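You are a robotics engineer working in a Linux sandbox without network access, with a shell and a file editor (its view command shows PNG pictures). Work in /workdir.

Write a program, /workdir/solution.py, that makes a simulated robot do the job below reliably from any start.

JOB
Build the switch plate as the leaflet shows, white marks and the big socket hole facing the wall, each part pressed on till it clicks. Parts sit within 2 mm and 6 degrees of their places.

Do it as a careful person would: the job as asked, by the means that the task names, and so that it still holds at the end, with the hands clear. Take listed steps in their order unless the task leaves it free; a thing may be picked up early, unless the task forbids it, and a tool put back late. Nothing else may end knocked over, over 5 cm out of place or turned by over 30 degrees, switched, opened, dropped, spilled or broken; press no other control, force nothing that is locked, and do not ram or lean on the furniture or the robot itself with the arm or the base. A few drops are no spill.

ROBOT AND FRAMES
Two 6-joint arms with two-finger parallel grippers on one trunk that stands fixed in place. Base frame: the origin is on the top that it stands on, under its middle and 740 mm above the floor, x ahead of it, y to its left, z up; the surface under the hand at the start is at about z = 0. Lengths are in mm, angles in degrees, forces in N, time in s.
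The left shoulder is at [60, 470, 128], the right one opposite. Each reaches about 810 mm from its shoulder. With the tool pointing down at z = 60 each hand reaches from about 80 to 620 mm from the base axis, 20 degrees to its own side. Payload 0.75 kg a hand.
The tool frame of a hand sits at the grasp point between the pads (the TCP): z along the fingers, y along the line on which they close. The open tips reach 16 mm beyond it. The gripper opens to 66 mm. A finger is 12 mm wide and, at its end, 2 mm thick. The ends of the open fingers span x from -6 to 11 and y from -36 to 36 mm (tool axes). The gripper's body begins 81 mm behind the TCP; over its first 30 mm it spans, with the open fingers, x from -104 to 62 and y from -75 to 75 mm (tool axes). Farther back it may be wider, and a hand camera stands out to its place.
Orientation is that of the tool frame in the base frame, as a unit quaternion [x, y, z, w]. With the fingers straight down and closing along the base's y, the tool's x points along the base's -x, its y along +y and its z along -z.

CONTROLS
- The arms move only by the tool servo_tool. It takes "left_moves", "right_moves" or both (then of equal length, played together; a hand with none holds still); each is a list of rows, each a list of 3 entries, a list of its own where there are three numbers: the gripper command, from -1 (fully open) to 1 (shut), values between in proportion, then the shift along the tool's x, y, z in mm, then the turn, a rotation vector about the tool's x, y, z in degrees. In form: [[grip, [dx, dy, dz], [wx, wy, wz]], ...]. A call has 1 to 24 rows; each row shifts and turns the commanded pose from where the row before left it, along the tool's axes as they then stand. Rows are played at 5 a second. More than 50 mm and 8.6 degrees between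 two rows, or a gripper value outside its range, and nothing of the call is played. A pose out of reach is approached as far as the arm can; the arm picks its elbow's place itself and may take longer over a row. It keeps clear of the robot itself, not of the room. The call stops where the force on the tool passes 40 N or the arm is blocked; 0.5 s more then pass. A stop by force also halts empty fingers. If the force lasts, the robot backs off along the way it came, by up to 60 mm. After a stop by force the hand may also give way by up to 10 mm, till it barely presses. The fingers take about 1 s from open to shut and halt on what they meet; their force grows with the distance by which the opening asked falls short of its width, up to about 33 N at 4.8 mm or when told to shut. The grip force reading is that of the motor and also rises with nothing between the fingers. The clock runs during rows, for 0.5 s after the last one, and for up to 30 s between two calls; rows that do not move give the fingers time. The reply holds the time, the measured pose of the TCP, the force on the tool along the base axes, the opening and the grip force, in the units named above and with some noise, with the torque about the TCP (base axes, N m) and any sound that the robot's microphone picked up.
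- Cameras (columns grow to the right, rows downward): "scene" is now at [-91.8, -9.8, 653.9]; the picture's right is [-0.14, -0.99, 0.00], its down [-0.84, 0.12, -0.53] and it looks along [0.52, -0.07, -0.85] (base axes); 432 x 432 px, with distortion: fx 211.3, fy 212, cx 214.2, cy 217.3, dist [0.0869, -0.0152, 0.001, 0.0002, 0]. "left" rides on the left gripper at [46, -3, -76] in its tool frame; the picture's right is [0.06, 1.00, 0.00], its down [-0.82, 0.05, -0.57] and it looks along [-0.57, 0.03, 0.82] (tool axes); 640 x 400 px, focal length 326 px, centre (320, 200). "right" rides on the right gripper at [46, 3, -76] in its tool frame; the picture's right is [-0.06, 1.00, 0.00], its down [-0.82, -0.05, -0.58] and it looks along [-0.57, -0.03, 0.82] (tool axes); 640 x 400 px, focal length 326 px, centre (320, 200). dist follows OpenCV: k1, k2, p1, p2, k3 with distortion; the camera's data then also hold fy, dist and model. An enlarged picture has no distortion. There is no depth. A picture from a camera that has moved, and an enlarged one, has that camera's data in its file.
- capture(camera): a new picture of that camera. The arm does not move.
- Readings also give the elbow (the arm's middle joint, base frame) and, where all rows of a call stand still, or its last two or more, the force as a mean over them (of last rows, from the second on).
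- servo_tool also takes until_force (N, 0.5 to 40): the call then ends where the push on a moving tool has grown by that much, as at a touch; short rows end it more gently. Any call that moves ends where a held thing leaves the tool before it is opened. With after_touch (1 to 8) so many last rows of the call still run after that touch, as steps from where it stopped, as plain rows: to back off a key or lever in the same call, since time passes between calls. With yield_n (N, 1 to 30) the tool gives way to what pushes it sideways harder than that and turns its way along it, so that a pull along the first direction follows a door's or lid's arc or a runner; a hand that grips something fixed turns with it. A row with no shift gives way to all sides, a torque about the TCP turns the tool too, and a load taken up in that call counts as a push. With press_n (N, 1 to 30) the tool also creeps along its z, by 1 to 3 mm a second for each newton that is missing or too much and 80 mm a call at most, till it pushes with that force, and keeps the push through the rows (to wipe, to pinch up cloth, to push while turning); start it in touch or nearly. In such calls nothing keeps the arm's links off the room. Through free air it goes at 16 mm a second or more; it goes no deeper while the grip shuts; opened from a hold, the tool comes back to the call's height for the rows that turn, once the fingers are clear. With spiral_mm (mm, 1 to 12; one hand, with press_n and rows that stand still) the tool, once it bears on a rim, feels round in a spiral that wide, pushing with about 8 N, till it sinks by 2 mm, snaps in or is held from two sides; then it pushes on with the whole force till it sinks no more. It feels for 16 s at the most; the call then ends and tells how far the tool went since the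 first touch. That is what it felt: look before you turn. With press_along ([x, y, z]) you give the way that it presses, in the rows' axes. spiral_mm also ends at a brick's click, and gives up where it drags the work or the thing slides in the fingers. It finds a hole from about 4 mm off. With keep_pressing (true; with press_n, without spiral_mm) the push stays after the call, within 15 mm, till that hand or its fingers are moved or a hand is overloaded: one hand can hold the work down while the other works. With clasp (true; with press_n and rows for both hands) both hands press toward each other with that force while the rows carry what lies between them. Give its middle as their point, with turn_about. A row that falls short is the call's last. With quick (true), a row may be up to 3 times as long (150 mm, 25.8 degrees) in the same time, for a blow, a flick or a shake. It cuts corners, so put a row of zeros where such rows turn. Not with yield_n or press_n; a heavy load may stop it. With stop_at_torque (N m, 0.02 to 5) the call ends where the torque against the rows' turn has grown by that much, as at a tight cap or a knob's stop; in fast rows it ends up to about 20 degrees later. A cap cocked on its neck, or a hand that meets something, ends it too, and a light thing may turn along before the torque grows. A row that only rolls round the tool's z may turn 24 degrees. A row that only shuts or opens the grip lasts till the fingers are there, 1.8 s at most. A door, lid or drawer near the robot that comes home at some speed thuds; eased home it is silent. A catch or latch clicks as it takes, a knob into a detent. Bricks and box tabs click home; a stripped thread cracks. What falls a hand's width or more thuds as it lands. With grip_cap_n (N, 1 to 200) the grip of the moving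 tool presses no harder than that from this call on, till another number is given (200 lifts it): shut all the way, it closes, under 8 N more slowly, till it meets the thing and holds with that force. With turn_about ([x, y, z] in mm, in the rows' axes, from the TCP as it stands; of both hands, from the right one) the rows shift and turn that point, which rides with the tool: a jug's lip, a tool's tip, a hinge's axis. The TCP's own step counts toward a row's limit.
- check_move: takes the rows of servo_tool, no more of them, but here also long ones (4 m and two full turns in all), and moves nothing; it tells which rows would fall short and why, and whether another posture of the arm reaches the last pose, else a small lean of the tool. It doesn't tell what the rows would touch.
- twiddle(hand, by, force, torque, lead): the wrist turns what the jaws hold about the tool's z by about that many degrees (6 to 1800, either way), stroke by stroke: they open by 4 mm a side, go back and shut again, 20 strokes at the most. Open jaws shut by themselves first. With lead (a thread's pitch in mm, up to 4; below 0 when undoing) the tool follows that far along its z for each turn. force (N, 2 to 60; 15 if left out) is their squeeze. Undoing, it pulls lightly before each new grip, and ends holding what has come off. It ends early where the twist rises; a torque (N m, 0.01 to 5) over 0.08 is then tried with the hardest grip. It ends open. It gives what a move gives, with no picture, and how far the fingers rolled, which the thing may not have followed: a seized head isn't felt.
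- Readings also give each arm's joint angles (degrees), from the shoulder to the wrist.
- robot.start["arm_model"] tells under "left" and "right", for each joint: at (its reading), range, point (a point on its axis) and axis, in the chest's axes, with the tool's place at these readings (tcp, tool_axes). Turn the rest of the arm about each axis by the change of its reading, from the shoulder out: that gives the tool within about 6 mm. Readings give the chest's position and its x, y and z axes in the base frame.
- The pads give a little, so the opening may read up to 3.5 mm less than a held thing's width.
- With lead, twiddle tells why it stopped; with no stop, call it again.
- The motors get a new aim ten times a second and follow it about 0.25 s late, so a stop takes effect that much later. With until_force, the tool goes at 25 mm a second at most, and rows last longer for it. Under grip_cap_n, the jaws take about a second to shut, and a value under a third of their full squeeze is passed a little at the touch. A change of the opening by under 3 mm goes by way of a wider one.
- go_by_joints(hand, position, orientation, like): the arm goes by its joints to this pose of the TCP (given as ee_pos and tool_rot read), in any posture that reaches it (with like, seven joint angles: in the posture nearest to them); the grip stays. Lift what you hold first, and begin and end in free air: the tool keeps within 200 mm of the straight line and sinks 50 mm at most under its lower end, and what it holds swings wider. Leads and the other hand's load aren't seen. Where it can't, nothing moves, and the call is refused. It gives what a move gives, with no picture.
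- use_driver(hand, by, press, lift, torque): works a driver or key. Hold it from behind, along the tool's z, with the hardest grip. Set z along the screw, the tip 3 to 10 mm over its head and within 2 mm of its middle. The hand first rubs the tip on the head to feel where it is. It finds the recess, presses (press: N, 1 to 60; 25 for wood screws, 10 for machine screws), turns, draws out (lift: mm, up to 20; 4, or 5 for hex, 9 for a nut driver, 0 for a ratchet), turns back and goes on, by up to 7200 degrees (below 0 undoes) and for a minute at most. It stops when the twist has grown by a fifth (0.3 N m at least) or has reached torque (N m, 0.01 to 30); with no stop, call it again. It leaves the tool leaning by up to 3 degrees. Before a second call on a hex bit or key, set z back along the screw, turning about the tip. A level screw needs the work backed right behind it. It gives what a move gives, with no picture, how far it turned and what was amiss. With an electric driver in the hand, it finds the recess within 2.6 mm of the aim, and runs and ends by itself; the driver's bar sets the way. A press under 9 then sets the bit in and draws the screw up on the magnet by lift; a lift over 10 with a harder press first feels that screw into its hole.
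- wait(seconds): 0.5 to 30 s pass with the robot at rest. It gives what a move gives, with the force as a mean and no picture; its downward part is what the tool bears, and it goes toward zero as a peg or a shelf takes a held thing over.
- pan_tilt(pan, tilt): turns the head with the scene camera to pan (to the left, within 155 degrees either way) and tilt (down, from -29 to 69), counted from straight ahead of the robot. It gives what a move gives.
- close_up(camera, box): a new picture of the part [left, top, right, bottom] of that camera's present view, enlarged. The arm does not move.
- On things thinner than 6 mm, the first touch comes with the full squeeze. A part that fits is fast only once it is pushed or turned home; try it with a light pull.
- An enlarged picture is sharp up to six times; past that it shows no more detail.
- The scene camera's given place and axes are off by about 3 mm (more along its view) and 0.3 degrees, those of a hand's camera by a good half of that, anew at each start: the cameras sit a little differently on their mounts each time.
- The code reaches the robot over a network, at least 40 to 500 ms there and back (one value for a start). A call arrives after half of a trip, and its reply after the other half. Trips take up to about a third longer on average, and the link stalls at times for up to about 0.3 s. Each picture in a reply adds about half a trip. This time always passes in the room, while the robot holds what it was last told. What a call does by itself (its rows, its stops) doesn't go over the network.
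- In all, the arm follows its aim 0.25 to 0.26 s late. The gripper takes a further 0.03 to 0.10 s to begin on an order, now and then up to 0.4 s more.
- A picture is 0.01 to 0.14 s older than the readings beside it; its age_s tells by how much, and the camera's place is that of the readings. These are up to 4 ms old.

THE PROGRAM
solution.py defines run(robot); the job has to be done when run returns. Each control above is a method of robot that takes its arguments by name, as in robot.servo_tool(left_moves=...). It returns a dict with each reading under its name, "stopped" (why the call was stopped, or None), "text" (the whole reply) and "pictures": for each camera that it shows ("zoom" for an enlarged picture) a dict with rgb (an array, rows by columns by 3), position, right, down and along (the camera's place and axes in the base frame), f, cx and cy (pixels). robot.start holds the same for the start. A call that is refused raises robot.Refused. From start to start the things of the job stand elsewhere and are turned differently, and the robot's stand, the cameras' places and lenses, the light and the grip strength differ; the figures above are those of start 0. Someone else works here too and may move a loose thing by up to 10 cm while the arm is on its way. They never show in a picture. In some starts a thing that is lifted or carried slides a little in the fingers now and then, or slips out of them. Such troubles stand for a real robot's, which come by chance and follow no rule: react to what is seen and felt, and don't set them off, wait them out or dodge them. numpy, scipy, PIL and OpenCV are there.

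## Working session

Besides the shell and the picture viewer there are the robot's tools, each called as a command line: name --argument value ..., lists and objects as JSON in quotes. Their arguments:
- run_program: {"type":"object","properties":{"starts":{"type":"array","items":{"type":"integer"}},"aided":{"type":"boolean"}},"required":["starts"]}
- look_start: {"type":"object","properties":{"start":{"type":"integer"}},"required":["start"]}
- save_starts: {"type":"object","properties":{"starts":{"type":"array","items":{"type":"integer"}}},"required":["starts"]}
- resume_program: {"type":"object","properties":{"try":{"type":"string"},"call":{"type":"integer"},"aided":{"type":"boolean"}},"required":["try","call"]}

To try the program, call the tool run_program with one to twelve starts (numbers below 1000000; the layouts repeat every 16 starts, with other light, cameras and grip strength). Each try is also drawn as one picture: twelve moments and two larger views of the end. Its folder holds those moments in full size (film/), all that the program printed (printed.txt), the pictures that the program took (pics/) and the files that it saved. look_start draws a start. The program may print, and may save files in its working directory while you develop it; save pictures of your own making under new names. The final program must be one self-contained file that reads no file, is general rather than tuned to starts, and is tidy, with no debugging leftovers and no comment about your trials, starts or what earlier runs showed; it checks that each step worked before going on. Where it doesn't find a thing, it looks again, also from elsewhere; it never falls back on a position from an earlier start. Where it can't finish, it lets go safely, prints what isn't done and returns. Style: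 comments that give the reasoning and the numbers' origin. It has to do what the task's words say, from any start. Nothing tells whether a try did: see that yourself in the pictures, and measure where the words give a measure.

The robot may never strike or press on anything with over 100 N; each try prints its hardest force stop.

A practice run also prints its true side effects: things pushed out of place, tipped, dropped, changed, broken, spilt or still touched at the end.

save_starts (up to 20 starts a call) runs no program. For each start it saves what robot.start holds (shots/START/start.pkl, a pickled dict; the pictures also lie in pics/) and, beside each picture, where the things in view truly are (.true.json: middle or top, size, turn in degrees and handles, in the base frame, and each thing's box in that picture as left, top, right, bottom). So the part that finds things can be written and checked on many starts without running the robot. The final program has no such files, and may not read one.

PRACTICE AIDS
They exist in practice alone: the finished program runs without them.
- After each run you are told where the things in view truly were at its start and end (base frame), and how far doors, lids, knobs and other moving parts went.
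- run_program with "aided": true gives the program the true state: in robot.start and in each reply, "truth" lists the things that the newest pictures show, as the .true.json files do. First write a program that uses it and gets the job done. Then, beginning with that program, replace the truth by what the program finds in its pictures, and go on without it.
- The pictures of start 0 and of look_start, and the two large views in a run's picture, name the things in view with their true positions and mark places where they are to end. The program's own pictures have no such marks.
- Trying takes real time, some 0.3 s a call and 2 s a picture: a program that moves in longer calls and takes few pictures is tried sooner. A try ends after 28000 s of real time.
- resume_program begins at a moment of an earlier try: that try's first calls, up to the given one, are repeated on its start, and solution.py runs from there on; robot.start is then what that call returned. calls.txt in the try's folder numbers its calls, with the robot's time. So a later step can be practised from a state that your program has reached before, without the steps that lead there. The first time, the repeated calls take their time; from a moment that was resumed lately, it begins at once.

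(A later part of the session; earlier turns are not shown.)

```bash
cd /workdir && cat src/60_job.py
```

```text
# ---------------------------------------------------------------- building

# The leaflet's steps: each part and where it ends, in the frame's axes. Socket and regulator take
# two slots each, a switch takes one; the knob goes on the regulator, the cover over everything.
SEAT = -22.0   # a module's foot when it is home
STEPS = [(name, pose((slots * PITCH, 0, SEAT))) for name, slots in (
    ("socket", -3), ("red switch", -1.5), ("blue switch", -0.5), ("regulator", 1),
    ("black switch", 2.5), ("black switch", 3.5))]
STEPS += [("knob", pose((PITCH, 0, SEAT + HEAD))), ("cover", pose())]

# How a part goes on. Heights over its seat: where it clears the other parts, where it meets what it
# has to fit, and where it is let go because the fingers have no room to go on. Then the height of
# its top, and how far apart the fingertips press on that.
Fitting = collections.namedtuple("Fitting", "clear rim release top span")
MODULE = Fitting(39, BODY, 16, HEAD, 30)
FITTINGS = {"socket": MODULE, "regulator": MODULE, "switch": MODULE._replace(top=37),
            "knob": Fitting(19, 11, 6, 16, 10), "cover": Fitting(24, 13, 12.5, 9, 62)}

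# A part finds its way in from about 1 mm off; if it catches, the next tries aim around the first.
AIMS = [(0, 0), (0.8, 0), (-0.8, 0), (0, -0.8), (0, 0.8), (0, 0),
        (1.2, -1.2), (-1.2, 1.2), (1.2, 1.2), (-1.2, -1.2)]


class Builder(Handler):
    """The right hand builds; the left one brings over what the right can't reach."""

    def __init__(self, robot):
        super().__init__(robot)
        self.frame = None   # as the right hand last saw it, which cancels that arm's own errors

    def get_ready(self):
        self.park()
        if self.scene.frame is None:
            self.scene.find_fixtures()
            self.frame = self.scene.frame
        if not self.right.calibrated:
            self.scene.survey(self.arms)
            self.calibrate(self.right)

    def find(self, name):
        """Looks for a loose part; if need be with the head turned and the arms standing elsewhere."""
        for k, gaze in enumerate(Scene.GAZES[:1] + Scene.GAZES):
            self.park(aside=k % 2)
            self.scene.survey(self.arms, gaze, afresh=k > 0)
            trace("survey", [(t.name, *t.T[:2, 3].round().tolist()) for t in self.scene.loose], [b.T[:2, 3].round().tolist() for b in self.scene.strange])
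            things = [thing for thing in self.scene.loose if thing.name == name]
            if things:
                return min(things, key=lambda thing: gap(thing.T, self.frame)[0])
        raise Trouble(f"the {name} is nowhere to be seen")

    def fetch(self, name, place):
        """Gets the part into the right hand, held so that it can be built in."""
        for _ in range(6):
            thing = self.find(name)
            finals = [grip for grip in grips_for(thing.form)
                      if grip.final and self.strain(self.right, self.frame @ place, grip) < np.inf]
            for grip, turn in itertools.product(finals, thing.shape.alike):
                T = thing.T @ pose(turn=(0, 0, turn))
                if self.spare(self.right, thing, T, grip):
                    thing.T = T
                    trace("==", name, grip.cost)
                    self.pick(self.right, thing, grip)
                    return thing
            arm, grip, T = self.plan_relay(thing, finals)
            trace("== relay", name, arm.side, grip.cost, show(T))
            if arm.calibrated:
                self.pick(arm, thing, grip)
                self.set_down(arm, T)
            else:
                self.calibrate(arm)
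        raise Trouble(f"the {name} didn't get within the right hand's reach")

    def see_frame(self, blockers=()):
        """Renews the frame's place, unless too much of it is hidden."""
        view = self.right.look()
        blockers = [*blockers, *self.right.fingers(), *self.scene.solids()]
        fit = Fit([view], FRAME, self.frame, (2, 2, 2, 0.4, 0.4, 0.4), (3, 2, 1, 0.5), blockers)
        keep("seat", view, ("frame", fit.T), blockers=blockers); trace("seat", fit.share, fit.count, show(inv(self.scene.frame) @ fit.T))
        if fit.share > 0.6 and fit.count > 15:
            self.frame = fit.T

    def take_aim(self, place):
        arm = self.right
        self.check_hold(arm)
        self.see_frame(arm.load.shape.solids_at(arm.T @ arm.held, 0.5))
        trace("REL", show(inv(self.frame @ place) @ arm.T @ arm.held))
        return self.frame @ place

    def engage(self, place, fitting):
        """Lowers the held part into its place as far as the fingers can go along."""
        arm = self.right
        self.travel(arm, raised(self.frame @ place @ inv(arm.held), fitting.clear + 25))
        for aim in AIMS:
            aimed = place @ pose((*aim, 0))
            seat = self.take_aim(aimed)
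            arm.line(raised(seat @ inv(arm.held), fitting.clear + 4), 6)
            if (self.sink(seat, fitting.rim + 5, fitting.clear)
                    and self.sink(self.take_aim(aimed), fitting.release, fitting.rim)):
                # Had it caught and slid up between the fingers, the hand would have sunk as well.
                self.check_hold(arm)
                trace("ENGAGED", show(inv(self.frame @ place) @ arm.T @ arm.held))
                if (inv(seat) @ arm.T @ arm.held)[2, 3] < fitting.release + 2.5:
                    return
            trace("CAUGHT", arm.load.name, aim)
            height = (inv(seat) @ arm.T @ arm.held)[2, 3]
            arm.line(raised(arm.T, fitting.clear + 8 - height), 4, free=False)
            arm.anchor()
        raise Trouble(f"the {arm.load.name} doesn't go in")

    def sink(self, seat, height, edge):
        """Lets the shoulder down bit by bit while the other joints keep the part over its seat.

        Above the edge it pauses while the part is out of line. Tells whether it got to the height.
        """
        arm = self.right
        reach = np.abs(arm.load.outline(T=np.eye(4))[:, :2]).max()
        shoulder, pauses = arm.q[1] + 0.4, 0
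        for _ in range(60):
            off = inv(seat) @ arm.T @ arm.held
            above = off[2, 3] - edge
            trace("  sink", show(off), round(shoulder - arm.q[1], 2), arm.force[2])
            if off[2, 3] < height:
                return True
            # The shoulder's friction holds up to 1.7 degrees of pull; more is borne by the part.
            if shoulder - arm.q[1] > 2.0:
                break
            error = np.linalg.norm(off[:2, 3]) + 0.7 * reach * np.radians(abs(yaw_of(off)))
            pauses = pauses + 1 if above > 0 and error > 0.5 + 0.15 * above and pauses < 4 else 0
            if not pauses:
                shoulder += 0.17   # 1.4 mm at the hand
            arm.steer(raised(seat, off[2, 3]) @ inv(arm.held), reach, shoulder, free=above > 1)
        return False

    def inspect(self, thing, place, heights):
        """How a part that was let go stands, measured from its seat; None if it isn't seen there."""
        arm = self.right
        self.see_frame(thing.shape.solids_at(raised(self.frame @ place, max(heights)), 3))
        seat = self.frame @ place
        view = arm.look(thing.outline(max(heights) + 5, seat))
        blockers = arm.fingers() + self.scene.solids(thing) + FRAME.solids_at(self.frame)
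        fit = max((Fit([view], thing.shape, raised(seat, height), (2, 2, 3, 3, 3, 6),
                       (2.5, 1.5, 1, 0.5), blockers) for height in heights), key=lambda fit: fit.share)
        keep("inspect", view, (thing.form, fit.T), blockers=blockers); trace("inspect", thing.name, fit.share, show(inv(seat) @ fit.T))
        return inv(seat) @ fit.T if fit.share > 0.6 else None

    def align_knob(self, knob, place):
        """Nothing guides the round knob's mark to the wall, and letting go may turn it a little."""
        arm = self.right
        for _ in range(3):
            off = self.inspect(knob, place, (0, 3, 6))
            if off is None or abs(yaw_of(off)) < 2.5:
                return
            T = self.frame @ place @ pose(off[:3, 3])
            tool = T @ pose((0, 0, 6)) @ pose(turn=turn_of(inv(T) @ arm.T)) @ pose(-TIP)
            arm.opening = 38
            arm.line(raised(tool, 3), 5)
            arm.settle(tool, 0.5, 10)
            arm.set_fingers(0)
            goal = T @ pose(turn=(0, 0, -yaw_of(off))) @ inv(T) @ arm.T
            for _ in range(3):
                arm.nudge(goal, free=False)
            trace("TWISTED", show(inv(goal) @ arm.T))
            self.let_go(arm, 12, 30)

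    def press(self, thing):
        """Presses a part home with both fingertips, harder and harder till it clicks.

        Fingers that gripped it would lever it out of its catch again. Tells whether it is down.
        """
        arm, fitting = self.right, FITTINGS[thing.form]
        seat = self.frame @ inv(self.scene.frame) @ thing.T
        touches = [Grip(leaning((0, 0, fitting.top), yaw, tilt) @ pose(-TIP), 0, tilt, True)
                   for yaw in (180, 0) for tilt in (0, 10, 20)]
        tool = seat @ min(touches, key=lambda touch: self.strain(arm, seat, touch)
                          + 0.2 * gap(seat @ touch.T, arm.T)[1]).T

        def height():
            return apply(inv(seat) @ arm.T, finger_points(arm.width))[:, 2].min() - fitting.top

        arm.opening = fitting.span
        self.travel(arm, raised(tool, fitting.clear + 12))
        arm.line(raised(tool, fitting.release + 6), 6)
        arm.settle(raised(tool, fitting.release + 4), 0.8)
        latched, push = self.robot.latched, 6
        for _ in range(24):
            before = height()
            arm.push(raised(tool, arm.T[2, 3] - tool[2, 3]), push)
            trace("  press", push, height(), change_between(tool @ pose(TIP), arm.T @ pose(TIP)), arm.force)
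            if self.robot.latched > latched and height() < 3:
                break
            # Parts click at up to 25 N, and the arm would stop at 40. The joints' friction takes
            # about half of the push, so the limit goes by the force that is read.
            if before - height() < 2 and arm.force[2] < 28:
                push += 3
        down = height() < 3
        trace("PRESSED", thing.name, height(), push, arm.force[2], self.robot.latched - latched)
        arm.push(arm.T, 0)
        arm.line(raised(arm.T, 40), 8, free=False)
        return down

    def build(self, name, place):
        thing = self.fetch(name, place)
        self.engage(place, FITTINGS[thing.form])
        self.let_go(self.right, 7, 40)
        thing.T = self.scene.frame @ place
        if thing.form == "knob":
            self.align_knob(thing, place)
        if not (self.press(thing) or self.press(thing)):
            raise Trouble(f"the {name} doesn't go home")
        self.scene.built.append(thing)
        # A click is missing if this part hasn't caught, or if another has popped out meanwhile.
        for other in reversed(self.scene.built):
            if self.robot.latched < len(self.scene.built):
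                self.press(other)
        off = self.inspect(thing, place, (0, 3))
        trace("DONE", name, self.robot.latched == len(self.scene.built), None if off is None else show(off))

    def recover(self):
        """Leaves both hands empty and off the work; what one still holds goes back on the table."""
        for arm in self.arms:
            arm.read(self.robot.wait(seconds=1))
            if arm.load:
                arm.line(raised(arm.T, max(0, 130 - arm.T[2, 3])), 6, free=False)
                self.set_down(arm, self.resting_place(arm))
            elif arm.T[2, 3] < 130:
                self.let_go(arm, 7)


def run(robot):
    robot = Spy(robot)  # DEBUG
    builder = Builder(robot)
    builder.get_ready()
    for name, place in STEPS:
        for _ in range(5):
            try:
                builder.build(name, place)
                break
            except Trouble as trouble:
                trace("TROUBLE", trouble)
                print(trouble)
                builder.recover()
        else:
            break
    builder.park()
```

```bash
cd /workdir && cat src/10_base.py src/12_debug.py src/15_box.py src/20_shape.py
```

```text
import collections
import itertools

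import cv2
import numpy as np
from scipy.optimize import least_squares
from scipy.spatial.transform import Rotation

# Lengths are in mm and angles in degrees. A pose is a 4 x 4 matrix.


# ---------------------------------------------------------------- geometry

def unit(v):
    v = np.asarray(v, float)
    return v / np.maximum(np.linalg.norm(v, axis=-1, keepdims=True), 1e-12)


def pose(shift=(0, 0, 0), turn=(0, 0, 0)):
    """The pose with this origin and this rotation vector."""
    T = np.eye(4)
    T[:3, :3] = cv2.Rodrigues(np.radians(np.asarray(turn, float)))[0]
    T[:3, 3] = shift
    return T


def flat_pose(x, y, z, yaw):
    return pose((x, y, z), (0, 0, yaw))


def inv(T):
    out = np.eye(4)
    out[:3, :3] = T[:3, :3].T
    out[:3, 3] = -T[:3, :3].T @ T[:3, 3]
    return out


def apply(T, points):
    return np.asarray(points, float) @ T[:3, :3].T + T[:3, 3]


def turn_of(T):
    return Rotation.from_matrix(T[:3, :3]).as_rotvec(degrees=True)


def yaw_of(T):
    return np.degrees(np.arctan2(T[1, 0] - T[0, 1], T[0, 0] + T[1, 1]))


def tilt_of(T):
    return np.degrees(np.arccos(np.clip(T[2, 2], -1, 1)))


def gap(A, B):
    """Distance and angle between two poses."""
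    return np.linalg.norm(A[:3, 3] - B[:3, 3]), np.linalg.norm(turn_of(inv(A) @ B))


def change_between(A, B):
    """The shift and the turn, in base axes, that take pose A to pose B."""
    return np.concatenate([B[:3, 3] - A[:3, 3], turn_of(B @ inv(A))])


def changed(T, change):
    out = pose(turn=change[3:]) @ T
    out[:3, 3] = T[:3, 3] + change[:3]
    return out


def raised(T, height):
    return pose((0, 0, height)) @ T


def wrap(angle, period=360.0):
    return (angle + period / 2) % period - period / 2


def corners(low, high):
    return np.array(list(itertools.product(*zip(low, high))), float)


class View:
    """A picture with its pinhole camera; T is the camera's pose (right, down, along)."""

    def __init__(self, picture):
        self.f, self.centre = picture["f"], np.array([picture["cx"], picture["cy"]]) - 0.5
        self.rgb = np.ascontiguousarray(picture["rgb"][..., :3], dtype=np.uint8)
        self.size = np.array(self.rgb.shape[1::-1])
        K = np.array([[self.f, 0, self.centre[0]], [0, self.f, self.centre[1]], [0, 0, 1]])
        self.lens, self.dist = K.copy(), picture.get("dist")
        self.lens[1, 1] = picture.get("fy", self.f)
        if self.dist is not None:
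            self.dist = np.array(self.dist, float)
            maps = cv2.initUndistortRectifyMap(self.lens, self.dist, None, K, self.size.tolist(),
                                               cv2.CV_32FC1)
            self.rgb = cv2.remap(self.rgb, *maps, cv2.INTER_LINEAR, borderMode=cv2.BORDER_REPLICATE)
        axes = np.column_stack([picture["right"], picture["down"], picture["along"]])
        self.T = np.eye(4)
        self.T[:3, :3] = Rotation.from_matrix(axes).as_matrix()
        self.T[:3, 3] = picture["position"]
        # In the logarithm an edge's strength is a contrast, whatever the lighting.
        self.log = np.log(self.rgb.astype(np.float32) + 25)

    def pixels(self, in_camera):
        depth = np.maximum(in_camera[..., 2:], 1e-3)
        return self.centre + self.f * in_camera[..., :2] / depth

    def project(self, points):
        return self.pixels(apply(inv(self.T), points))

    def rays(self, pixels):
        xy = (np.asarray(pixels, float) - self.centre) / self.f
        return np.concatenate([xy, np.ones_like(xy[..., :1])], -1) @ self.T[:3, :3].T

    def on_level(self, pixels, z):
        rays = self.rays(pixels)
        return self.T[:3, 3] + rays * (z - self.T[2, 3]) / np.minimum(rays[..., 2:], -1e-3)

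    def inside(self, pixels, margin=0):
        return np.all((pixels >= margin) & (pixels <= self.size - 1 - margin), axis=-1)

    def sample(self, image, pixels):
        grid = np.asarray(pixels, np.float32)
        flat = grid.reshape(len(grid), -1, 2)
        out = cv2.remap(image, flat, None, cv2.INTER_LINEAR, borderMode=cv2.BORDER_REPLICATE)
        return out.reshape(grid.shape[:-1] + image.shape[2:])

    def close_up(self, robot, camera, points):
        """A new picture of this view's camera, enlarged around the points (six times at most)."""
        pixels = cv2.projectPoints(apply(inv(self.T), points), np.zeros(3), np.zeros(3),
                                   self.lens, self.dist)[0][:, 0]
        low, high = np.clip([pixels.min(axis=0), pixels.max(axis=0)], 0, self.size)
        size = np.ceil(self.size * np.clip(np.max((high - low) / self.size), 1 / 6, 1))
        corner = np.round(np.clip((low + high - size) / 2, 0, self.size - size))
        box = np.concatenate([corner, corner + size]).astype(int).tolist()
        view = View(robot.close_up(camera=camera, box=box)["pictures"]["zoom"])
        view.T = self.T
        return view

DEBUG = None
import pickle, time
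_log = []; _rob = [None]
np.set_printoptions(precision=2, suppress=True, linewidth=200)
def show(T): return np.concatenate([T[:3, 3], turn_of(T)]).round(2)
def trace(*a):
    with open("trace.txt", "a") as f: print(f"[{_rob[0].n if _rob[0] else 0}]", *[round(x, 2) if isinstance(x, float) else x for x in a], file=f)
def keep(tag, view, *items, blockers=()):
    v = object.__new__(View); d = dict(view.__dict__); d.pop("log"); d["rgb"] = cv2.imencode(".png", d["rgb"])[1]
    with open("views.pkl", "ab") as f: pickle.dump((tag, _rob[0].n if _rob[0] else 0, d, items, list(blockers)), f)
class Spy:
    def __init__(s, r): s.r = r; s.n = 0; s.start = r.start; s.Refused = r.Refused; _rob[0] = s; s.truth = None
    def __getattr__(s, k):
        def call(**a):
            s.n += 1
            out = getattr(s.r, k)(**a)
            s.truth = out.get("truth") or s.truth
            known = ("left_", "right_", "time", "chest", "head", "left joints", "right joints")
            extra = [l for l in out.get("text", "").splitlines() if l.strip() and not l.startswith(known)]
            if k not in ("capture", "close_up") and (extra or out.get("stopped")): trace("  >>", k, out.get("stopped"), extra)
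            return out
        return call

class Box:
    """The room that something takes up."""

    def __init__(self, low, high, T=np.eye(4)):
        self.T = T @ pose(np.add(low, high) / 2)
        self.half = np.subtract(high, low) / 2

    def distance(self, points):
        beyond = np.abs((points - self.T[:3, 3]) @ self.T[:3, :3]) - self.half
        return np.linalg.norm(np.maximum(beyond, 0), axis=-1) + np.minimum(beyond.max(axis=-1), 0)

    def corners(self, margin=0.0):
        return apply(self.T, corners(-self.half - margin, self.half + margin))

    def solid(self, margin=0.0):
        """Its six planes: normal and offset."""
        normals = np.vstack([self.T[:3, :3].T, -self.T[:3, :3].T])
        return np.column_stack([normals, normals @ self.T[:3, 3] + np.tile(self.half, 2) + margin])


# ---------------------------------------------------------------- edge models

class Shape:
    """Points along the edges of a rigid thing, and the convex solids that may hide them.

    Each point has the edge's direction, the normals of the two faces that meet there, the way
    'out' across the edge, the radius that the edge is rounded by, a sign (+1: brighter outside,
    -1: darker outside, 0: either) and whether it shows only as an outline.
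    """

    def __init__(self, step):
        self.step = step
        self.rows = np.zeros((0, 18))
        self.solids = []
        self.bulk = []      # boxes (low, high) that the thing fills
        self.white = None   # points on its mark
        self.turns = (0,)   # the turns about z that leave its outline as it is
        self.alike = (0,)   # and those that make no difference at all

    def edge(self, a, b, n1, n2, out, sign=0, radius=0.0, outline=False, count=None):
        a, b = np.asarray(a, float), np.asarray(b, float)
        count = count or max(2, int(np.linalg.norm(b - a) / self.step))
        at = a + (b - a) * ((np.arange(count) + 0.75) / (count + 0.5))[:, None]
        rest = np.concatenate([unit(b - a), n1, n2, unit(out), [radius, sign, outline]])
        self.rows = np.vstack([self.rows, np.hstack([at, np.tile(rest, (count, 1))])])

    def block(self, low, high, T=np.eye(4)):
        """A box that only hides things."""
        self.solids.append(Box(low, high, T).solid())

    def box(self, low, high, radius=0.0, sign=0, T=np.eye(4), only=None):
        """A box with rounded edges that shows by its outline."""
        self.block(low, high, T)
        ends = np.array([np.add(low, radius), np.subtract(high, radius)], float)
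        for k, (si, sj) in itertools.product(range(3), itertools.product((0, 1), repeat=2)):
            i, j = (k + 1) % 3, (k + 2) % 3
            line = ends.copy()
            line[:, i], line[:, j] = ends[si, i], ends[sj, j]
            n1, n2 = T[:3, i] * (2 * si - 1), T[:3, j] * (2 * sj - 1)
            if only is None or only(n1 + n2):
                self.edge(*apply(T, line), n1, n2, n1 + n2, sign, radius, True)

    def polygon(self, points, sign=0, T=np.eye(4), count=None):
        """A flat figure in the xy plane of T, seen from +z; points run anticlockwise."""
        points = apply(T, np.column_stack([points, np.zeros(len(points))]))
        for a, b in zip(points, np.roll(points, -1, axis=0)):
            self.edge(a, b, T[:3, 2], T[:3, 2], np.cross(b - a, T[:3, 2]), sign, count=count)

    def rectangle(self, x0, x1, y0, y1, sign=0, T=np.eye(4), count=None):
        self.polygon([(x0, y0), (x1, y0), (x1, y1), (x0, y1)], sign, T, count)

    def circle(self, x, y, radius, sign=0, T=np.eye(4), sides=12):
        angle = np.arange(sides) * 2 * np.pi / sides
        outer = radius / np.cos(np.pi / sides)
        self.polygon(np.column_stack([x + outer * np.cos(angle), y + outer * np.sin(angle)]),
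                     sign, T, 1)

    def turned(self, profile, sign=0, sides=48):
        """A convex solid of revolution about z; profile lists (radius, z) from the foot up."""
        angle = np.arange(sides) * 2 * np.pi / sides
        radial = np.column_stack([np.cos(angle), np.sin(angle), np.zeros(sides)])
        up = np.array([0.0, 0.0, 1.0])
        bands = list(zip(profile, profile[1:]))
        faces = [unit(radial * (z1 - z0) + up * (r0 - r1)) for (r0, z0), (r1, z1) in bands]
        rings = [np.tile(-up, (sides, 1))] + faces + [np.tile(up, (sides, 1))]
        planes = [[0, 0, -1, -profile[0][1]], [0, 0, 1, profile[-1][1]]]
        for s in range(sides):
            along = 0.1 * np.cross(up, radial[s])
            for (r, z), below, above in zip(profile, rings, rings[1:]):
                at = radial[s] * r + up * z
                self.edge(at - along, at + along, below[s], above[s], below[s] + above[s],
                          sign, outline=True, count=1)
            between = unit(radial[s] + radial[s - 1])
            for ((r0, z0), (r1, z1)), face in zip(bands, faces):
                planes.append([*face[s], face[s] @ (radial[s] * r0 + up * z0)])
                if z1 - z0 > 4:
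                    self.edge(between * r0 + up * z0, between * r1 + up * z1, face[s],
                              face[s - 1], between, sign, outline=True)
        self.solids.append(np.array(planes, float))

    def solids_at(self, T, margin=0.0):
        out = []
        for planes in self.solids:
            normals = planes[:, :3] @ T[:3, :3].T
            out.append(np.column_stack([normals, planes[:, 3] + normals @ T[:3, 3] + margin]))
        return out


def hidden(eye, points, solids):
    """Which points lie behind one of the convex solids (rows: normal, offset), seen from eye."""
    out = np.zeros(len(points), bool)
    for planes in solids:
        rate = (points - eye) @ planes[:, :3].T
        rate = np.where(np.abs(rate) < 1e-9, 1e-9, rate)
        reach = (planes[:, 3] - planes[:, :3] @ eye) / rate
        enter = np.where(rate < 0, reach, 0).max(axis=1)
        leave = np.where(rate > 0, reach, 1).min(axis=1)
        out |= enter < np.minimum(leave, 1)
    return out


class Edges:
    """The edge points of a shape at pose T that a view shows."""

    def __init__(self, view, shape, T, blockers=()):
        rows = shape.rows
        eye = apply(inv(T), view.T[:3, 3])
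        sight = unit(eye - rows[:, :3])
        faces = [np.sum(sight * rows[:, k:k + 3], axis=1) for k in (6, 9)]
        shown = np.where(rows[:, 17] > 0, faces[0] * faces[1] < 0, np.maximum(*faces) > 0.15)
        rows, sight = rows[shown], sight[shown]
        across = unit(np.cross(rows[:, 3:6], sight))
        across *= np.sign(np.sum(across * rows[:, 12:15], axis=1))[:, None]
        points = rows[:, :3] + across * rows[:, 15:16]
        world = apply(T, points)
        keep = view.inside(view.project(world), 3) & (apply(inv(view.T), world)[:, 2] > 20)
        keep[keep] = ~hidden(eye, points[keep] + across[keep] * (0.45 * rows[keep, 15:16]),
                             shape.solids_at(np.eye(4), -0.08))
        keep[keep] = ~hidden(view.T[:3, 3], world[keep], blockers)
        self.view, self.points, self.sign = view, points[keep], rows[keep, 16]
        self.pixels = view.project(world[keep])
        self.scale = view.f / apply(inv(view.T), world[keep])[:, 2]  # pixels per mm
        self.tangent = unit(view.project(apply(T, self.points + 0.1 * rows[keep, 3:6])) - self.pixels)
        outward = view.project(apply(T, self.points + 0.1 * across[keep])) - self.pixels
        self.normal = self.tangent[:, ::-1] * [1, -1]
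        self.normal *= np.sign(np.sum(self.normal * outward, axis=1))[:, None]

    def search(self, reach):
        """Finds for each point the three strongest steps in brightness within reach mm."""
        span = np.maximum(reach * self.scale, 3.0)
        half = int(np.clip(np.ceil(np.median(span) / 0.7), 5, 30))
        offsets = np.arange(-half - 2, half + 3) * (span / half)[:, None]
        sideways = np.linspace(-1, 1, 5) * np.clip(0.8 * self.scale, 1.5, 6)[:, None]
        grid = (self.pixels[:, None, None] + offsets[:, :, None, None] * self.normal[:, None, None]
                + sideways[:, None, :, None] * self.tangent[:, None, None])
        profile = self.view.sample(self.view.rgb, grid).mean(axis=2, dtype=np.float32)
        slope = cv2.GaussianBlur(profile[:, 2:] - profile[:, :-2], (5, 1), 0.8)
        steepness = np.sqrt(np.mean(slope ** 2, axis=2))
        steepness[slope.mean(axis=2) * self.sign[:, None] < 0] = 0
        left, mid, right = steepness[:, :-2], steepness[:, 1:-1], steepness[:, 2:]
        contrast = mid / (profile[:, 2:-2].mean(axis=2) + 25)
        peaks = np.where((mid > left) & (mid >= right) & (contrast > 0.035), contrast, 0)
        fine = 0.5 * (left - right) / np.minimum(left - 2 * mid + right, -1e-6)
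        where = offsets[:, 2:-2] + np.clip(fine, -0.5, 0.5) * (span / half)[:, None]
        best = np.argsort(-peaks, axis=1)[:, :3]
        self.found = np.take_along_axis(where, best, 1)
        self.strength = np.take_along_axis(peaks, best, 1)

    def misfit(self, T, tolerance):
        """Each point's distance in mm to its likeliest step, and the weight it deserves."""
        moved = np.sum((self.view.project(apply(T, self.points)) - self.pixels) * self.normal, 1)
        off = (self.found - moved[:, None]) / self.scale[:, None]
        width = np.maximum(tolerance, 0.6 / self.scale)[:, None]
        weight = np.minimum(self.strength / 0.12, 1) / (1 + (off / width) ** 2) ** 2
        weight *= np.sqrt(self.strength / np.maximum(self.strength[:, :1], 1e-6))
        pick = np.arange(len(off)), weight.argmax(axis=1)
        return off[pick], weight[pick]

    def jacobian(self, T):
        """How the points move across their edges (mm) with a shift and turn in T's own axes."""
        M = inv(self.view.T) @ T
        at = apply(M, self.points)
        push = np.column_stack([self.normal, -np.sum(self.normal * at[:, :2], 1) / at[:, 2]])
        push = push @ M[:3, :3]
        return np.hstack([push, np.radians(np.cross(self.points, push))])


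class Fit:
    """The pose at which a shape's edges lie on the edges in one or more views.

    spread says how far the guess may be off along and about its own axes; reaches are the
    search distances of the rounds. share is the part of the visible edge points that matched.
    """

    def __init__(self, views, shape, guess, spread, reaches, blockers=(), start=None):
        T = guess if start is None else start
        stiff = np.diag(1.0 / np.square(spread))
        self.T, self.share, self.count, self.info = T, 0.0, 0, stiff
        for reach in reaches:
            sets = [e for e in (Edges(v, shape, T, blockers) for v in views) if len(e.points) > 3]
            if not sets:
                return
            for edges in sets:
                edges.search(reach)
            for tolerance in reach * np.array([0.8, 0.5, 0.35, 0.25, 0.2]):
                off, weight = map(np.concatenate, zip(*(e.misfit(T, tolerance) for e in sets)))
                J = np.vstack([e.jacobian(T) for e in sets])
                # Neighbouring points share their errors, so each counts for less than its pixel.
                noise = np.concatenate([0.15 + 0.6 / e.scale for e in sets]) + 0.5 * tolerance
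                JW = J.T * (weight / noise ** 2)
                drift = inv(guess) @ T
                self.info = JW @ J + stiff
                step = np.linalg.solve(
                    self.info, JW @ off - stiff @ np.concatenate([drift[:3, 3], turn_of(drift)]))
                T = T @ pose(step[:3], step[3:])
        off, weight = map(np.concatenate, zip(*(e.misfit(T, 0.3) for e in sets)))
        near = np.concatenate([np.maximum(0.35, 1.0 / e.scale) for e in sets])
        matched = (np.abs(off) < near) & (weight > 0)
        self.T, self.share, self.count = T, matched.mean(), int(matched.sum())


def sweep(view, shape, poses, reach, slack, blockers=()):
    """Slides a shape's edges across the picture, by up to reach mm from each of the poses.

    Gives (score, pose, swing) for each, best first. The score is the share of edge points that have
    a step of their direction within about slack mm; swing is the turn about the camera that takes
    the pose to where it scores that.
    """
    scale = view.f / np.median([apply(inv(view.T), T[:3, 3])[2] for T in poses])
    shrink = min(1.0, 1.5 / (slack * scale))
    span = int(reach * scale * shrink) + 1
    small = cv2.resize(view.log, None, fx=shrink, fy=shrink, interpolation=cv2.INTER_AREA)
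    right, down = (cv2.Scharr(small, -1, *axis) / 16 for axis in ((1, 0), (0, 1)))
    step = np.mean(right ** 2 + down ** 2, axis=2) + 1e-9
    maps = []
    for angle in np.arange(16) * np.pi / 8:
        slope = right * float(np.cos(angle)) + down * float(np.sin(angle))
        aligned = (np.mean(slope ** 2, axis=2) / step) ** 5 * (slope.mean(axis=2) > 0)
        maps.append(aligned * np.clip((np.sqrt(step) - 0.03) / 0.12, 0, 1))
    maps += [np.maximum(maps[k], maps[k - 8]) for k in range(16)]
    maps = np.array([np.pad(cv2.blur(cv2.dilate(m, np.ones((3, 3))), (3, 3)), span + 2) for m in maps])
    windows = np.lib.stride_tricks.sliding_window_view(maps, (2 * span + 1,) * 2, axis=(1, 2))
    results, eye = [], pose(view.T[:3, 3])
    for T in poses:
        edges = Edges(view, shape, T, blockers)
        if len(edges.points) < 12:
            continue
        angle = np.arctan2(edges.normal[:, 1], edges.normal[:, 0]) + np.pi * (edges.sign < 0)
        layer = np.round(angle * 8 / np.pi).astype(int) % 16 + 16 * (edges.sign == 0)
        column, row = ((edges.pixels + 0.5) * shrink).astype(int).T + 2
        scores = windows[layer, row, column].mean(axis=0)
        best = np.array(np.unravel_index(scores.argmax(), scores.shape))
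        middle = edges.pixels.mean(axis=0)
        before, after = unit(view.rays([middle, middle + (best[::-1] - span) / shrink]))
        swing = eye @ pose(turn=np.degrees(np.cross(before, after))) @ inv(eye)
        results.append((scores.max(), T, swing))
    return sorted(results, key=lambda result: -result[0])


def slid(view, T, swing):
    """Pose T moved at its own height to where the swing takes it in the picture."""
    out = T.copy()
    out[:3, 3] = view.on_level(view.project(apply(swing, T[:3, 3])), T[2, 3])
    return out
```

```bash
cd /workdir && cat src/25_things.py src/30_chain.py src/32_bulk.py src/35_arm.py
```

```text
# ---------------------------------------------------------------- the things of the job
# All sizes were measured by fitting these models to enlarged pictures. The frame's axes: origin in
# the middle of its top, x along it to the robot's right, y to the wall. A part's axes: origin in
# the middle of its foot, y toward its white mark (or big hole), z up.

PITCH = 22.5          # width of one slot with its divider
FRAME_TOP = 44.3      # height of the frame's top over the table
BODY = 24.0           # a module's grey body, which goes into the slot, ends at this height
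HEAD = 35.0           # and its dark head, which stays out, at this one
RINGS = ((0, 10.3, 4.67), (9.4, -8.75, 3.74), (-9.4, -8.75, 3.74))  # socket holes: x, y, radius
FRAME_BULK = [((-116, -36, -33), (116, 36, 0)), ((-150, -65, -FRAME_TOP), (150, 65, -33))]


def frame_shape(coarse=False):
    shape = Shape(12 if coarse else 4)
    board = pose((0, 0, -33))
    shape.rectangle(-115.9, 115.9, -36, 36)
    shape.rectangle(-88.8, 88.8, -19.37, 19.37, 1)
    shape.polygon([(-13.2, -60.9), (13.2, -60.9), (0, -41.2)], 0, board, 6)
    shape.block((-115.9, -36, -33), (115.9, 36, -0.3))
    if coarse:
        shape.rectangle(-150, 150, -65, 65, 0, board)
        return shape
    for k, side in itertools.product((-2, -1, 0, 2, 3), (-1, 1)):
        x = k * PITCH + side * 1.25
        shape.edge((x, -18.5, 0), (x, 18.5, 0), (0, 0, 1), (0, 0, 1), (side, 0, 0), -1, count=14)
    for side in (-1, 1):
        shape.circle(side * 104.3, 0, 2.7, 1)
    return shape


def module_shape(form):
    shape = Shape(2)
    half = 10.75 if form == "switch" else 22.0
    shape.box((-half, -22, BODY), (half, 22, HEAD - 0.1), 0.8)
    shape.box((1.3 - half, -18.85, 0), (half - 1.3, 18.85, BODY + 2), 0.7)
    shape.bulk = [((-half, -22, BODY), (half, 22, HEAD)),
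                  ((1.3 - half, -18.85, 0), (half - 1.3, 18.85, BODY))]
    shape.turns = range(0, 360, 90)
    top = pose((0, 0, HEAD + 0.1))
    if form == "switch":
        rocker = pose((0, 0, 36.75), (2, 0, 0))
        shape.box((-9.55, -19.9, -4), (9.55, 19.9, 0), 0.7, 0, rocker)
        shape.rectangle(-5.97, 5.97, 11.8, 16.45, -1, rocker @ pose((0, 0, 0.15)), 8)
        shape.white, shape.turns = apply(rocker, corners((-4, 13.2, 0), (4, 15, 0))), (0, 180)
    elif form == "socket":
        shape.rectangle(-19.8, 19.8, -19.8, 19.8, -1, top, 12)
        for x, y, radius in RINGS:
            shape.circle(x, y, radius, -1, top)
            shape.circle(x, y, radius - 0.8, 1, top)
        shape.white = np.array([apply(flat_pose(x, y, HEAD, angle), (radius - 0.4, 0, 0))
                                for x, y, radius in RINGS for angle in range(0, 360, 30)])
    else:
        shape.rectangle(-19.6, -13.3, 15.25, 20.6, -1, top, 6)
        shape.turned([(3, HEAD), (3, 45), (2, 46)], -1, 24)
        shape.bulk.append(((-3, -3, HEAD), (3, 3, 46)))
        shape.white = corners((-18, 16.8, HEAD), (-15, 19, HEAD))
    return shape


def knob_shape():
    shape = Shape(1.5)
    shape.turned([(14, 0), (14, 1.5)])
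    shape.turned([(13, 0.5), (13, 14.4), (11.75, 16)])
    shape.circle(0, 0, 11.75, 0, pose((0, 0, 16.05)), 24)
    shape.rectangle(-1.3, 1.3, 1.8, 11.8, -1, pose((0, 0, 16.1)), 8)
    shape.bulk = [((-13, -13, 0), (13, 13, 16))]
    shape.white = np.array([(x, y, 16) for x in (-0.9, 0, 0.9) for y in range(4, 12)])
    shape.turns = range(0, 360, 3)
    return shape


def cover_shape():
    shape = Shape(3)
    shape.box((-122.5, -42, 0), (122.5, 42, 8.8), 2)
    shape.solids.clear()  # the window lets the view through; the four rims hide things instead
    for side in (-1, 1):
        T = pose(turn=(0, 0, 90 - 90 * side))
        shape.block((90.6, -39, 0), (119.5, 39, 8.8), T)
        shape.block((-119.5, 23, 0), (119.5, 39, 8.8), T)
        for z, way in ((0, -1), (8.8, 1)):
            shape.edge((side * 90.6, -22, z), (side * 90.6, 22, z), (-side, 0, 0), (0, 0, way),
                       (-side, 0, way), way < 0, count=20)
            shape.edge((-90, side * 23, z), (90, side * 23, z), (0, -side, 0), (0, 0, way),
                       (0, -side, way), way < 0, count=40)
    shape.bulk = [((-122.5, 23, 0), (122.5, 42, 9)), ((-122.5, -42, 0), (122.5, -23, 9)),
                  ((90.6, -42, 0), (122.5, 42, 9)), ((-122.5, -42, 0), (-90.6, 42, 9))]
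    shape.alike = (0, 180)
    return shape


def leaflet_shape():
    """An A3 sheet that leans back by 27 degrees; the origin is the middle of its foot."""
    shape = Shape(12)
    shape.rectangle(-210, 210, 0, 297, -1, LEAFLET_LEAN)
    return shape


LEAFLET_LEAN = pose(turn=(63, 0, 0))
FRAME = frame_shape()
SHAPES = {"socket": module_shape("socket"), "switch": module_shape("switch"),
          "regulator": module_shape("regulator"), "knob": knob_shape(), "cover": cover_shape()}


class Thing:
    """A part, at the pose at which it was last seen. The name's last word is its form."""

    def __init__(self, name, T):
        self.name, self.form, self.T = name, name.split()[-1], T
        self.shape = SHAPES[self.form]

    def boxes(self, T=None):
        return [Box(*ends, self.T if T is None else T) for ends in self.shape.bulk]

    def outline(self, margin=0.0, T=None):
        return np.vstack([box.corners(margin) for box in self.boxes(T)])

    def middle(self):
        return self.outline().mean(axis=0)


def face_mark(view, shape, T):
    """Of the turns that fit a part's outline alike, the one that puts its mark on white."""
    poses = [T @ pose(turn=(0, 0, turn)) for turn in shape.turns]
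    pixels = np.array([view.project(apply(P, shape.white)) for P in poses])
    return poses[view.sample(view.log, pixels).mean(axis=(1, 2)).argmax()]


# The fingers in the tool's axes: their ends lie at z = 16 and reach from x = -0.6 to 9.3.
TIP = np.array([4.3, 0.0, 16.0])
OPEN = 66.0


def finger_shape(width):
    """The fingers as their hand's camera sees them; they widen toward the palm."""
    shape = Shape(1.5)
    facing = (0.4, 0, -1)
    for side in (-1, 1):
        def at(x, y, back):
            return x, side * (width / 2 + y), TIP[2] - back

        shape.edge(at(-0.6, 0, 0), at(9.3, 0, 0), facing, facing, (0, -side, 0), 1, count=16)
        shape.edge(at(-0.6, 0, 0), at(-16.3, 4.3, 45), facing, facing, (-1, 0, 0), 1)
        shape.edge(at(9.5, 2.1, 1), at(15.3, 14.9, 30), facing, facing, (1, 0, 0), 1)
        faces = [((0, 0, 1), at(0, 0, 0)), ((0, 0, -1), at(0, 0, 85)), ((0, -side, 0), at(0, 0, 0)),
                 ((1, 0, 0.2), at(9.3, 0, 0)), ((-1, 0, 0.25), at(-0.6, 0, 0)),
                 ((0, side, 0.44), at(0, 1.7, 0))]
        shape.solids.append(np.array([[*unit(n), unit(n) @ point] for n, point in faces]))
    return shape


def finger_points(width):
    return np.array([(x, side * (width / 2 + y), TIP[2] - back)
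                     for back in (0, 8, 16, 30, 50, 70) for side in (-1, 1)
                     for x in (-0.6 - 0.3 * back, TIP[0], 9.3 + 0.2 * back)
                     for y in (0, 2 + 0.44 * back)])


# ---------------------------------------------------------------- the arms

class Chain:
    """An arm's kinematics: waist, shoulder, elbow, forearm roll, wrist pitch, tool roll."""

    REAL = [0, 1, 3, 4, 5, 6]  # the arm model lists a third joint that doesn't move

    def __init__(self, start, side):
        model = start["arm_model"][side]
        at, self.range, axes, points = (
            np.array(model[key], float)[self.REAL] for key in ("at", "range", "axis", "point"))
        self.mirror = np.sign(axes[0, 2])
        self.shoulder = points[1] + start["chest position"]
        upper = points[2] - points[1]
        self.upper = np.linalg.norm(upper)
        self.fore = np.linalg.norm(points[4] - points[2])
        self.hand = np.linalg.norm(model["tcp"] - points[4])
        outward = pose(turn=(0, 0, self.mirror * at[0]))[:3, 0]
        self.crook = np.degrees(np.arctan2(upper @ outward, upper[2])) - at[1]

    def links(self, q):
        """The poses of elbow, wrist and tool."""
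        elbow = (pose(self.shoulder, (0, 0, self.mirror * q[0]))
                 @ pose(turn=(0, q[1] + self.crook, 0))
                 @ pose((0, 0, self.upper), (0, q[2] - self.crook, 0)))
        wrist = (elbow @ pose((0, 0, self.fore), (0, 0, self.mirror * q[3]))
                 @ pose(turn=(0, q[4], 0)))
        return elbow, wrist, wrist @ pose((0, 0, self.hand), (0, 0, self.mirror * q[5]))

    def forward(self, q):
        return self.links(q)[2]

    def jacobian(self, q, point=(0, 0, 0)):
        """Shift of a point of the tool, and the tool's turn, per degree of each joint."""
        elbow, wrist, tool = self.links(q)
        axes = np.array([(0, 0, self.mirror), elbow[:3, 1], elbow[:3, 1], self.mirror * elbow[:3, 2],
                         wrist[:3, 1], self.mirror * wrist[:3, 2]])
        through = np.array([self.shoulder] * 2 + [elbow[:3, 3]] + [wrist[:3, 3]] * 3)
        return np.hstack([np.radians(np.cross(axes, apply(tool, point) - through)), axes]).T

    def solve(self, T):
        """The joint angles, elbow up, for a tool pose; out of reach the elbow comes out straight."""
        x, y, z = T[:3, 3] - self.hand * T[:3, 2] - self.shoulder
        waist = np.arctan2(y, x)
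        bend = np.arccos(np.clip((x * x + y * y + z * z - self.upper ** 2 - self.fore ** 2)
                                 / (2 * self.upper * self.fore), -1, 1))
        lean = (np.arctan2(np.hypot(x, y), z)
                - np.arctan2(self.fore * np.sin(bend), self.upper + self.fore * np.cos(bend)))
        waist, bend, lean = np.degrees([waist, bend, lean])
        R = (pose(turn=(0, 0, waist)) @ pose(turn=(0, lean + bend, 0)))[:3, :3].T @ T[:3, :3]
        roll, pitch, spin = np.degrees([np.arctan2(R[1, 2], R[0, 2]),
                                        np.arccos(np.clip(R[2, 2], -1, 1)),
                                        np.arctan2(R[2, 1], -R[2, 0])])
        return np.array([self.mirror * waist, lean - self.crook, bend + self.crook,
                         self.mirror * roll, pitch, self.mirror * spin])


# The robot's fixed parts, measured in the scene picture: the camera's pole, which leans back from
# its foot, and each arm's plate and turret.
ROBOT_BULK = [Box((-55, -55, 0), (55, 55, 14)), Box((-42, -42, 0), (42, 42, 70)),
              Box((-32, -32, 0), (32, 32, 420), pose((0, 0, 30), (0, -28, 0)))] + [
    Box(*ends, pose((60, y, 0))) for y in (-470, 470)
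    for ends in (((-260, -104, 0), (104, 104, 24)), ((-260, -72, 0), (72, 72, 160)))]


# The hand behind its fingers, in the tool's axes: the rail with the camera, the bracket on the other
# side, and the motor. The outer measures are the robot's data; the rest was seen in the scene picture.
HAND_BULK = [((-32, -75, -120), (32, 75, -81)), ((20, -20, -115), (62, 20, -66)),
             ((-108, -34, -155), (-30, 34, -81)), ((-36, -36, -230), (36, 36, -111))]
HAND_POINTS = np.vstack([list(itertools.product(*np.linspace(*ends, 4).T)) for ends in HAND_BULK])


class Trouble(Exception):
    """A step didn't work as it should."""


class Listener:
    """Passes calls on to the robot, and keeps count of the latched parts by the sounds it hears."""

    def __init__(self, robot):
        self.robot, self.start, self.Refused = robot, robot.start, robot.Refused
        self.latched = 0

    def __getattr__(self, control):
        def call(**arguments):
            reply = getattr(self.robot, control)(**arguments)
            for line in reply.get("text", "").splitlines():
                if line.startswith("heard"):
                    self.latched += line.count("snap") + line.count("click") - line.count("pop")
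            return reply

        return call


class Arm:
    """Moves one hand to true poses.

    The readings are off by an angle for each joint, which calibrate() finds. Each joint is a soft
    spring with friction: within BAND of its aim it only creeps (time constant CREEP), and it rests
    'bias' off its aim, by gravity and because rows aren't played exactly. The bias is estimated
    from how the joint answers each call.
    """

    BAND = np.array([0.2, 1.1, 0.45, 0.15, 0.35, 0.25])    # degrees, from step responses
    CREEP = np.array([4.0, 16.0, 6.0, 2.5, 4.0, 3.0])      # seconds, likewise
    STIFFNESS = np.array([0.75, 4.6, 3.96, 1.36, 0.65, 0.18])   # N m per degree, from the force readings

    def __init__(self, robot, side):
        self.robot, self.side = robot, side
        self.chain = Chain(robot.start, side)
        self.offsets, self.base, self.calibrated = np.zeros(6), np.eye(4), False
        self.opening = OPEN   # what the fingers are told
        self.load = self.held = None   # the thing in the fingers, and its pose in the tool's axes
        self.read(robot.start)
        picture = robot.start["pictures"].get(side) or robot.capture(camera=side)["pictures"][side]
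        self.camera = View(picture)
        self.mount = inv(self.chain.forward(self.q)) @ self.camera.T
        self.lose_aim()

    def read(self, reply):
        # Joint angles come rounded to 0.1 degrees, which is 0.8 mm at the hand; the position
        # reading is finer, so the angles are moved the least that makes them agree with it.
        q = np.array(reply[self.side + "_joint angles"], float)[Chain.REAL]
        miss = reply[self.side + "_ee_pos"] - self.chain.forward(q)[:3, 3]
        self.q = q + np.linalg.pinv(self.chain.jacobian(q)[:3]) @ miss
        self.width = reply[self.side + "_width"]
        self.force = np.array(reply.get(self.side + "_mean force", reply[self.side + "_wrist_force"]))
        self.time, self.stopped = reply["time"], reply["stopped"]
        self.reply = reply  # DEBUG

    def tool(self, q):
        return self.base @ self.chain.forward(q + self.offsets)

    @property
    def T(self):
        """Where the tool truly is."""
        return self.tool(self.q)

    def joints_for(self, T):
        return self.chain.solve(inv(self.base) @ T) - self.offsets

    def allows(self, q):
        """Whether a posture keeps off the joints' limits and off a straight elbow or wrist."""
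        low, high = self.chain.range.T
        return bool(np.all((q > low + 6) & (q < high - 6)) and q[4] > 12
                    and min(q[2], q[2] + self.offsets[2]) > self.chain.crook + 14)

    def boxes(self, margin=0.0):
        elbow, _, tool = (self.base @ T for T in self.chain.links(self.q + self.offsets))
        upper = elbow @ pose(turn=(0, self.chain.crook - self.q[2] - self.offsets[2], 0))
        parts = [(ends, tool) for ends in HAND_BULK + [((-25, -60, -81), (25, 60, 16))]]
        parts += [(((-35, -35, -35), (35, 35, self.chain.fore)), elbow),
                  (((-35, -45, -self.chain.upper), (35, 45, 35)), upper)]
        return [Box(np.subtract(low, margin), np.add(high, margin), T) for (low, high), T in parts]

    def clearance(self, q, boxes, width, load=()):
        """The least gap between the boxes or the table and this arm, with points of its load."""
        elbow, _, tool = (self.base @ T for T in self.chain.links(q + self.offsets))
        forearm = [(0, 0, z) for z in np.linspace(0, self.chain.fore, 8)]
        groups = [(apply(tool, np.vstack([finger_points(width), *load])), 0),
                  (apply(tool, HAND_POINTS), 10), (apply(elbow, forearm), 50)]
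        points = np.vstack([points for points, _ in groups])
        padding = np.concatenate([np.full(len(points), pad) for points, pad in groups])
        return np.min([points[:, 2]] + [box.distance(points) for box in boxes] - padding)

    # ---- moving

    def sag(self):
        """How far gravity holds the joints off their aim, as measured at rest."""
        reach = np.hypot(*(self.chain.links(self.q)[1][:2, 3] - self.chain.shoulder[:2]))
        return np.array([0, 0.15 + 0.002 * reach, 0.3, 0, 0, 0])

    def lose_aim(self):
        """After a stop the robot's aim, where the next row starts, is only known to be near."""
        self.aim, self.bias, self.doubt = self.chain.forward(self.q), self.sag(), np.full(6, 0.5 ** 2)

    def anchor(self):
        """Makes the aim exactly known, by a move to where the hand already is. For free air only."""
        aim = self.chain.forward(self.q - self.sag())
        try:
            self.read(self.robot.go_by_joints(
                hand=self.side, position=aim[:3, 3].tolist(),
                orientation=Rotation.from_matrix(aim[:3, :3]).as_quat().tolist(),
                like=np.insert(self.q, 2, 0).tolist()))
        except self.robot.Refused as e:
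            trace("anchor refused", e)
            return
        self.aim, self.bias, self.doubt = aim, self.sag(), np.full(6, 0.1 ** 2)

    def play(self, aims, free=True, **options):
        """Sends the joints' aims as rows; in free air it learns the bias from the answer."""
        rows, grip = [], float(np.clip(1 - 2 * self.opening / OPEN, -1, 1))
        for aim in map(self.chain.forward, aims):
            distance, angle = gap(self.aim, aim)
            for left in range(int(max(distance / 45, angle / 8)) + 1, 0, -1):
                step = inv(self.aim) @ aim
                shift, turn = np.round(step[:3, 3] / left, 3), np.round(turn_of(step) / left, 3)
                rows.append([grip, shift.tolist(), turn.tolist()])
                self.aim = self.aim @ pose(shift, turn)
        before, since = self.q, self.time
        for first in range(0, len(rows), 24):
            self.read(self.robot.servo_tool(**{self.side + "_moves": rows[first:first + 24]}, **options))
            if self.load and self.width < 12:   # no part is held by less than 19 mm
                lost, self.load = self.load, None
                self.lose_aim()
                raise Trouble(f"the {lost.name} has slipped out of the fingers")
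            if self.stopped:
                self.lose_aim()
                raise Trouble(f"the {self.side} arm was stopped: {self.stopped}")
        self.doubt += len(aims) * np.square([0.015, 0.02, 0.03, 0.03, 0.04, 0.03])
        if free:
            self.learn(aims[-1], before, min(self.time - since, 0.2 * len(rows) + 1.2))

    def learn(self, aim, before, seconds):
        """A Kalman step on the bias, from how far the joints went against how far they should."""
        share = 1 - np.exp(-seconds / self.CREEP)
        pull = aim + self.bias - before
        held = np.clip(pull, -self.BAND, self.BAND)
        surprise = self.q - before - (pull - held) - share * held
        slid = (pull != held) | (np.abs(surprise) > share * self.BAND + 0.15)
        slope = np.where(slid, 1, share)
        noise = np.where(slid, 0.8 * self.BAND, [0.02, 0.025, 0.04, 0.04, 0.04, 0.04]) ** 2
        gain = self.doubt * slope / (self.doubt * slope ** 2 + noise)
        self.bias += gain * surprise
        self.doubt *= 1 - gain * slope

    def follow(self, path, free=True):
        """Passes through the postures, one a row, leading each joint by its friction."""
        path = np.array([self.q, *path])
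        lead = np.clip(3 * np.diff(path, axis=0), -0.7 * self.BAND, 0.7 * self.BAND)
        self.play(path[1:] + lead - self.bias, free)

    def line(self, T, step=20.0, free=True):
        """A straight move that slows down toward its end."""
        change = change_between(self.T, T)
        distance, angle = gap(self.T, T)
        count = int(max(distance / step, angle / 5)) + 2
        self.follow([self.joints_for(changed(self.T, change * np.sin(np.pi / 2 * k / count)))
                     for k in range(1, count + 1)], free)

    def nudge(self, T, point=TIP, free=True):
        """One correction toward T, in which the place of a point of the tool counts most.

        The aim leads each joint so far that it creeps, but doesn't break loose and overshoot.
        """
        weights = np.array([10, 10, 4, 1.5, 1.5, 1.5])
        J = self.chain.jacobian(self.q + self.offsets, point) * weights[:, None]
        wanted = weights * change_between(self.T @ pose(point), T @ pose(point))
        error = np.linalg.solve(J.T @ J + np.diag([3, 3, 6, 3, 3, 1]) ** 2, J.T @ wanted)
        lead = np.clip(0.25 * self.CREEP * error, -0.6 * self.BAND, 0.6 * self.BAND)
        self.play([self.q + 0.8 * error + lead - self.bias] * 4, free)

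    def steer(self, T, reach, shoulder, free):
        """Like nudge, with the height left to the shoulder's given aim; reach is the load's size."""
        point, lever = self.held[:3, 3], np.radians(reach)
        weights = np.array([10, 10, 0.3, 1 + 4 * lever, 1 + 4 * lever, 1 + 8 * lever])
        J = self.chain.jacobian(self.q + self.offsets, point) * weights[:, None]
        wanted = weights * change_between(self.T @ pose(point), T @ pose(point))
        error = np.linalg.solve(J.T @ J + np.diag([3, 1e3, 4, 3, 3, 1]) ** 2, J.T @ wanted)
        aim = self.q + 0.8 * error + np.clip(0.25 * self.CREEP * error, -0.6 * self.BAND, 0.6 * self.BAND)
        aim[1] = shoulder
        bias = self.bias[1]
        self.play([aim - self.bias] * 3, free)
        self.bias[1] = bias

    def push(self, T, force):
        """Holds pose T and pushes the fingertips down, by aiming each spring past it for its torque."""
        lever = np.degrees(self.chain.jacobian(self.q + self.offsets, TIP)[2]) / 1000
        aim = self.joints_for(T) - self.bias - force * lever / self.STIFFNESS
        self.play(np.linspace(self.chain.solve(self.aim), aim, 4)[[1, 2, 3, 3]], free=False)

    def settle(self, T, within=1.0, tries=6, point=TIP):
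        for _ in range(tries):
            if max(gap(self.T @ pose(point), T @ pose(point))) < within:
                break
            self.nudge(T, point)
            trace("  settle", change_between(T @ pose(point), self.T @ pose(point)), self.chain.solve(self.aim) + self.bias - self.q, self.bias)

    def set_fingers(self, opening, free=False):
        """Opens or shuts the fingers while the joints are left without pull, so the hand stays."""
        self.opening = opening
        self.play([self.q - self.bias] * 3, free)

    # ---- looking

    def look(self, points=None):
        """A picture from this hand, enlarged around the points if given, with the true camera."""
        self.camera.T = self.T @ self.mount
        if points is not None:
            return self.camera.close_up(self.robot, self.side, points)
        view = View(self.robot.capture(camera=self.side)["pictures"][self.side])
        view.T = self.camera.T
        return view

    def fingers(self, margin=1.0):
        return finger_shape(self.width).solids_at(self.T, margin)

    def fit_mount(self, views):
        """Finds where the camera sits from where it sees the fingers."""
        for view in views:
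            view.T = self.mount
        fit = Fit(views, finger_shape(self.width), np.eye(4), (2, 2, 2, 0.2, 0.2, 0.2), (4, 3, 2, 1, 0.5))
        trace("mount", show(fit.T), fit.share)
        if fit.share > 0.4:
            self.mount = inv(fit.T) @ self.mount

    def fit_offsets(self, sightings, frame):
        """Finds the joints' offsets from sightings of the frame: (posture, its pose in the camera).

        The shoulder may also shift, because the frame's place is only the scene camera's word.
        """
        def misfits(x):
            errors = [change_between(frame, pose(x[6:]) @ self.chain.forward(q + x[:6]) @ self.mount @ seen)
                      for q, seen in sightings]
            return np.concatenate([np.ravel(errors / np.repeat([0.7, 0.25], 3)), x[:6] / 3, x[6:] / (6, 6, 2)])

        result = least_squares(misfits, np.zeros(9), loss="soft_l1", f_scale=2)
        trace("offsets", result.x, result.fun[:-9].reshape(-1, 6).std(axis=0) * np.repeat([0.7, 0.25], 3))
        self.offsets, self.base = result.x[:6], pose(result.x[6:])
```

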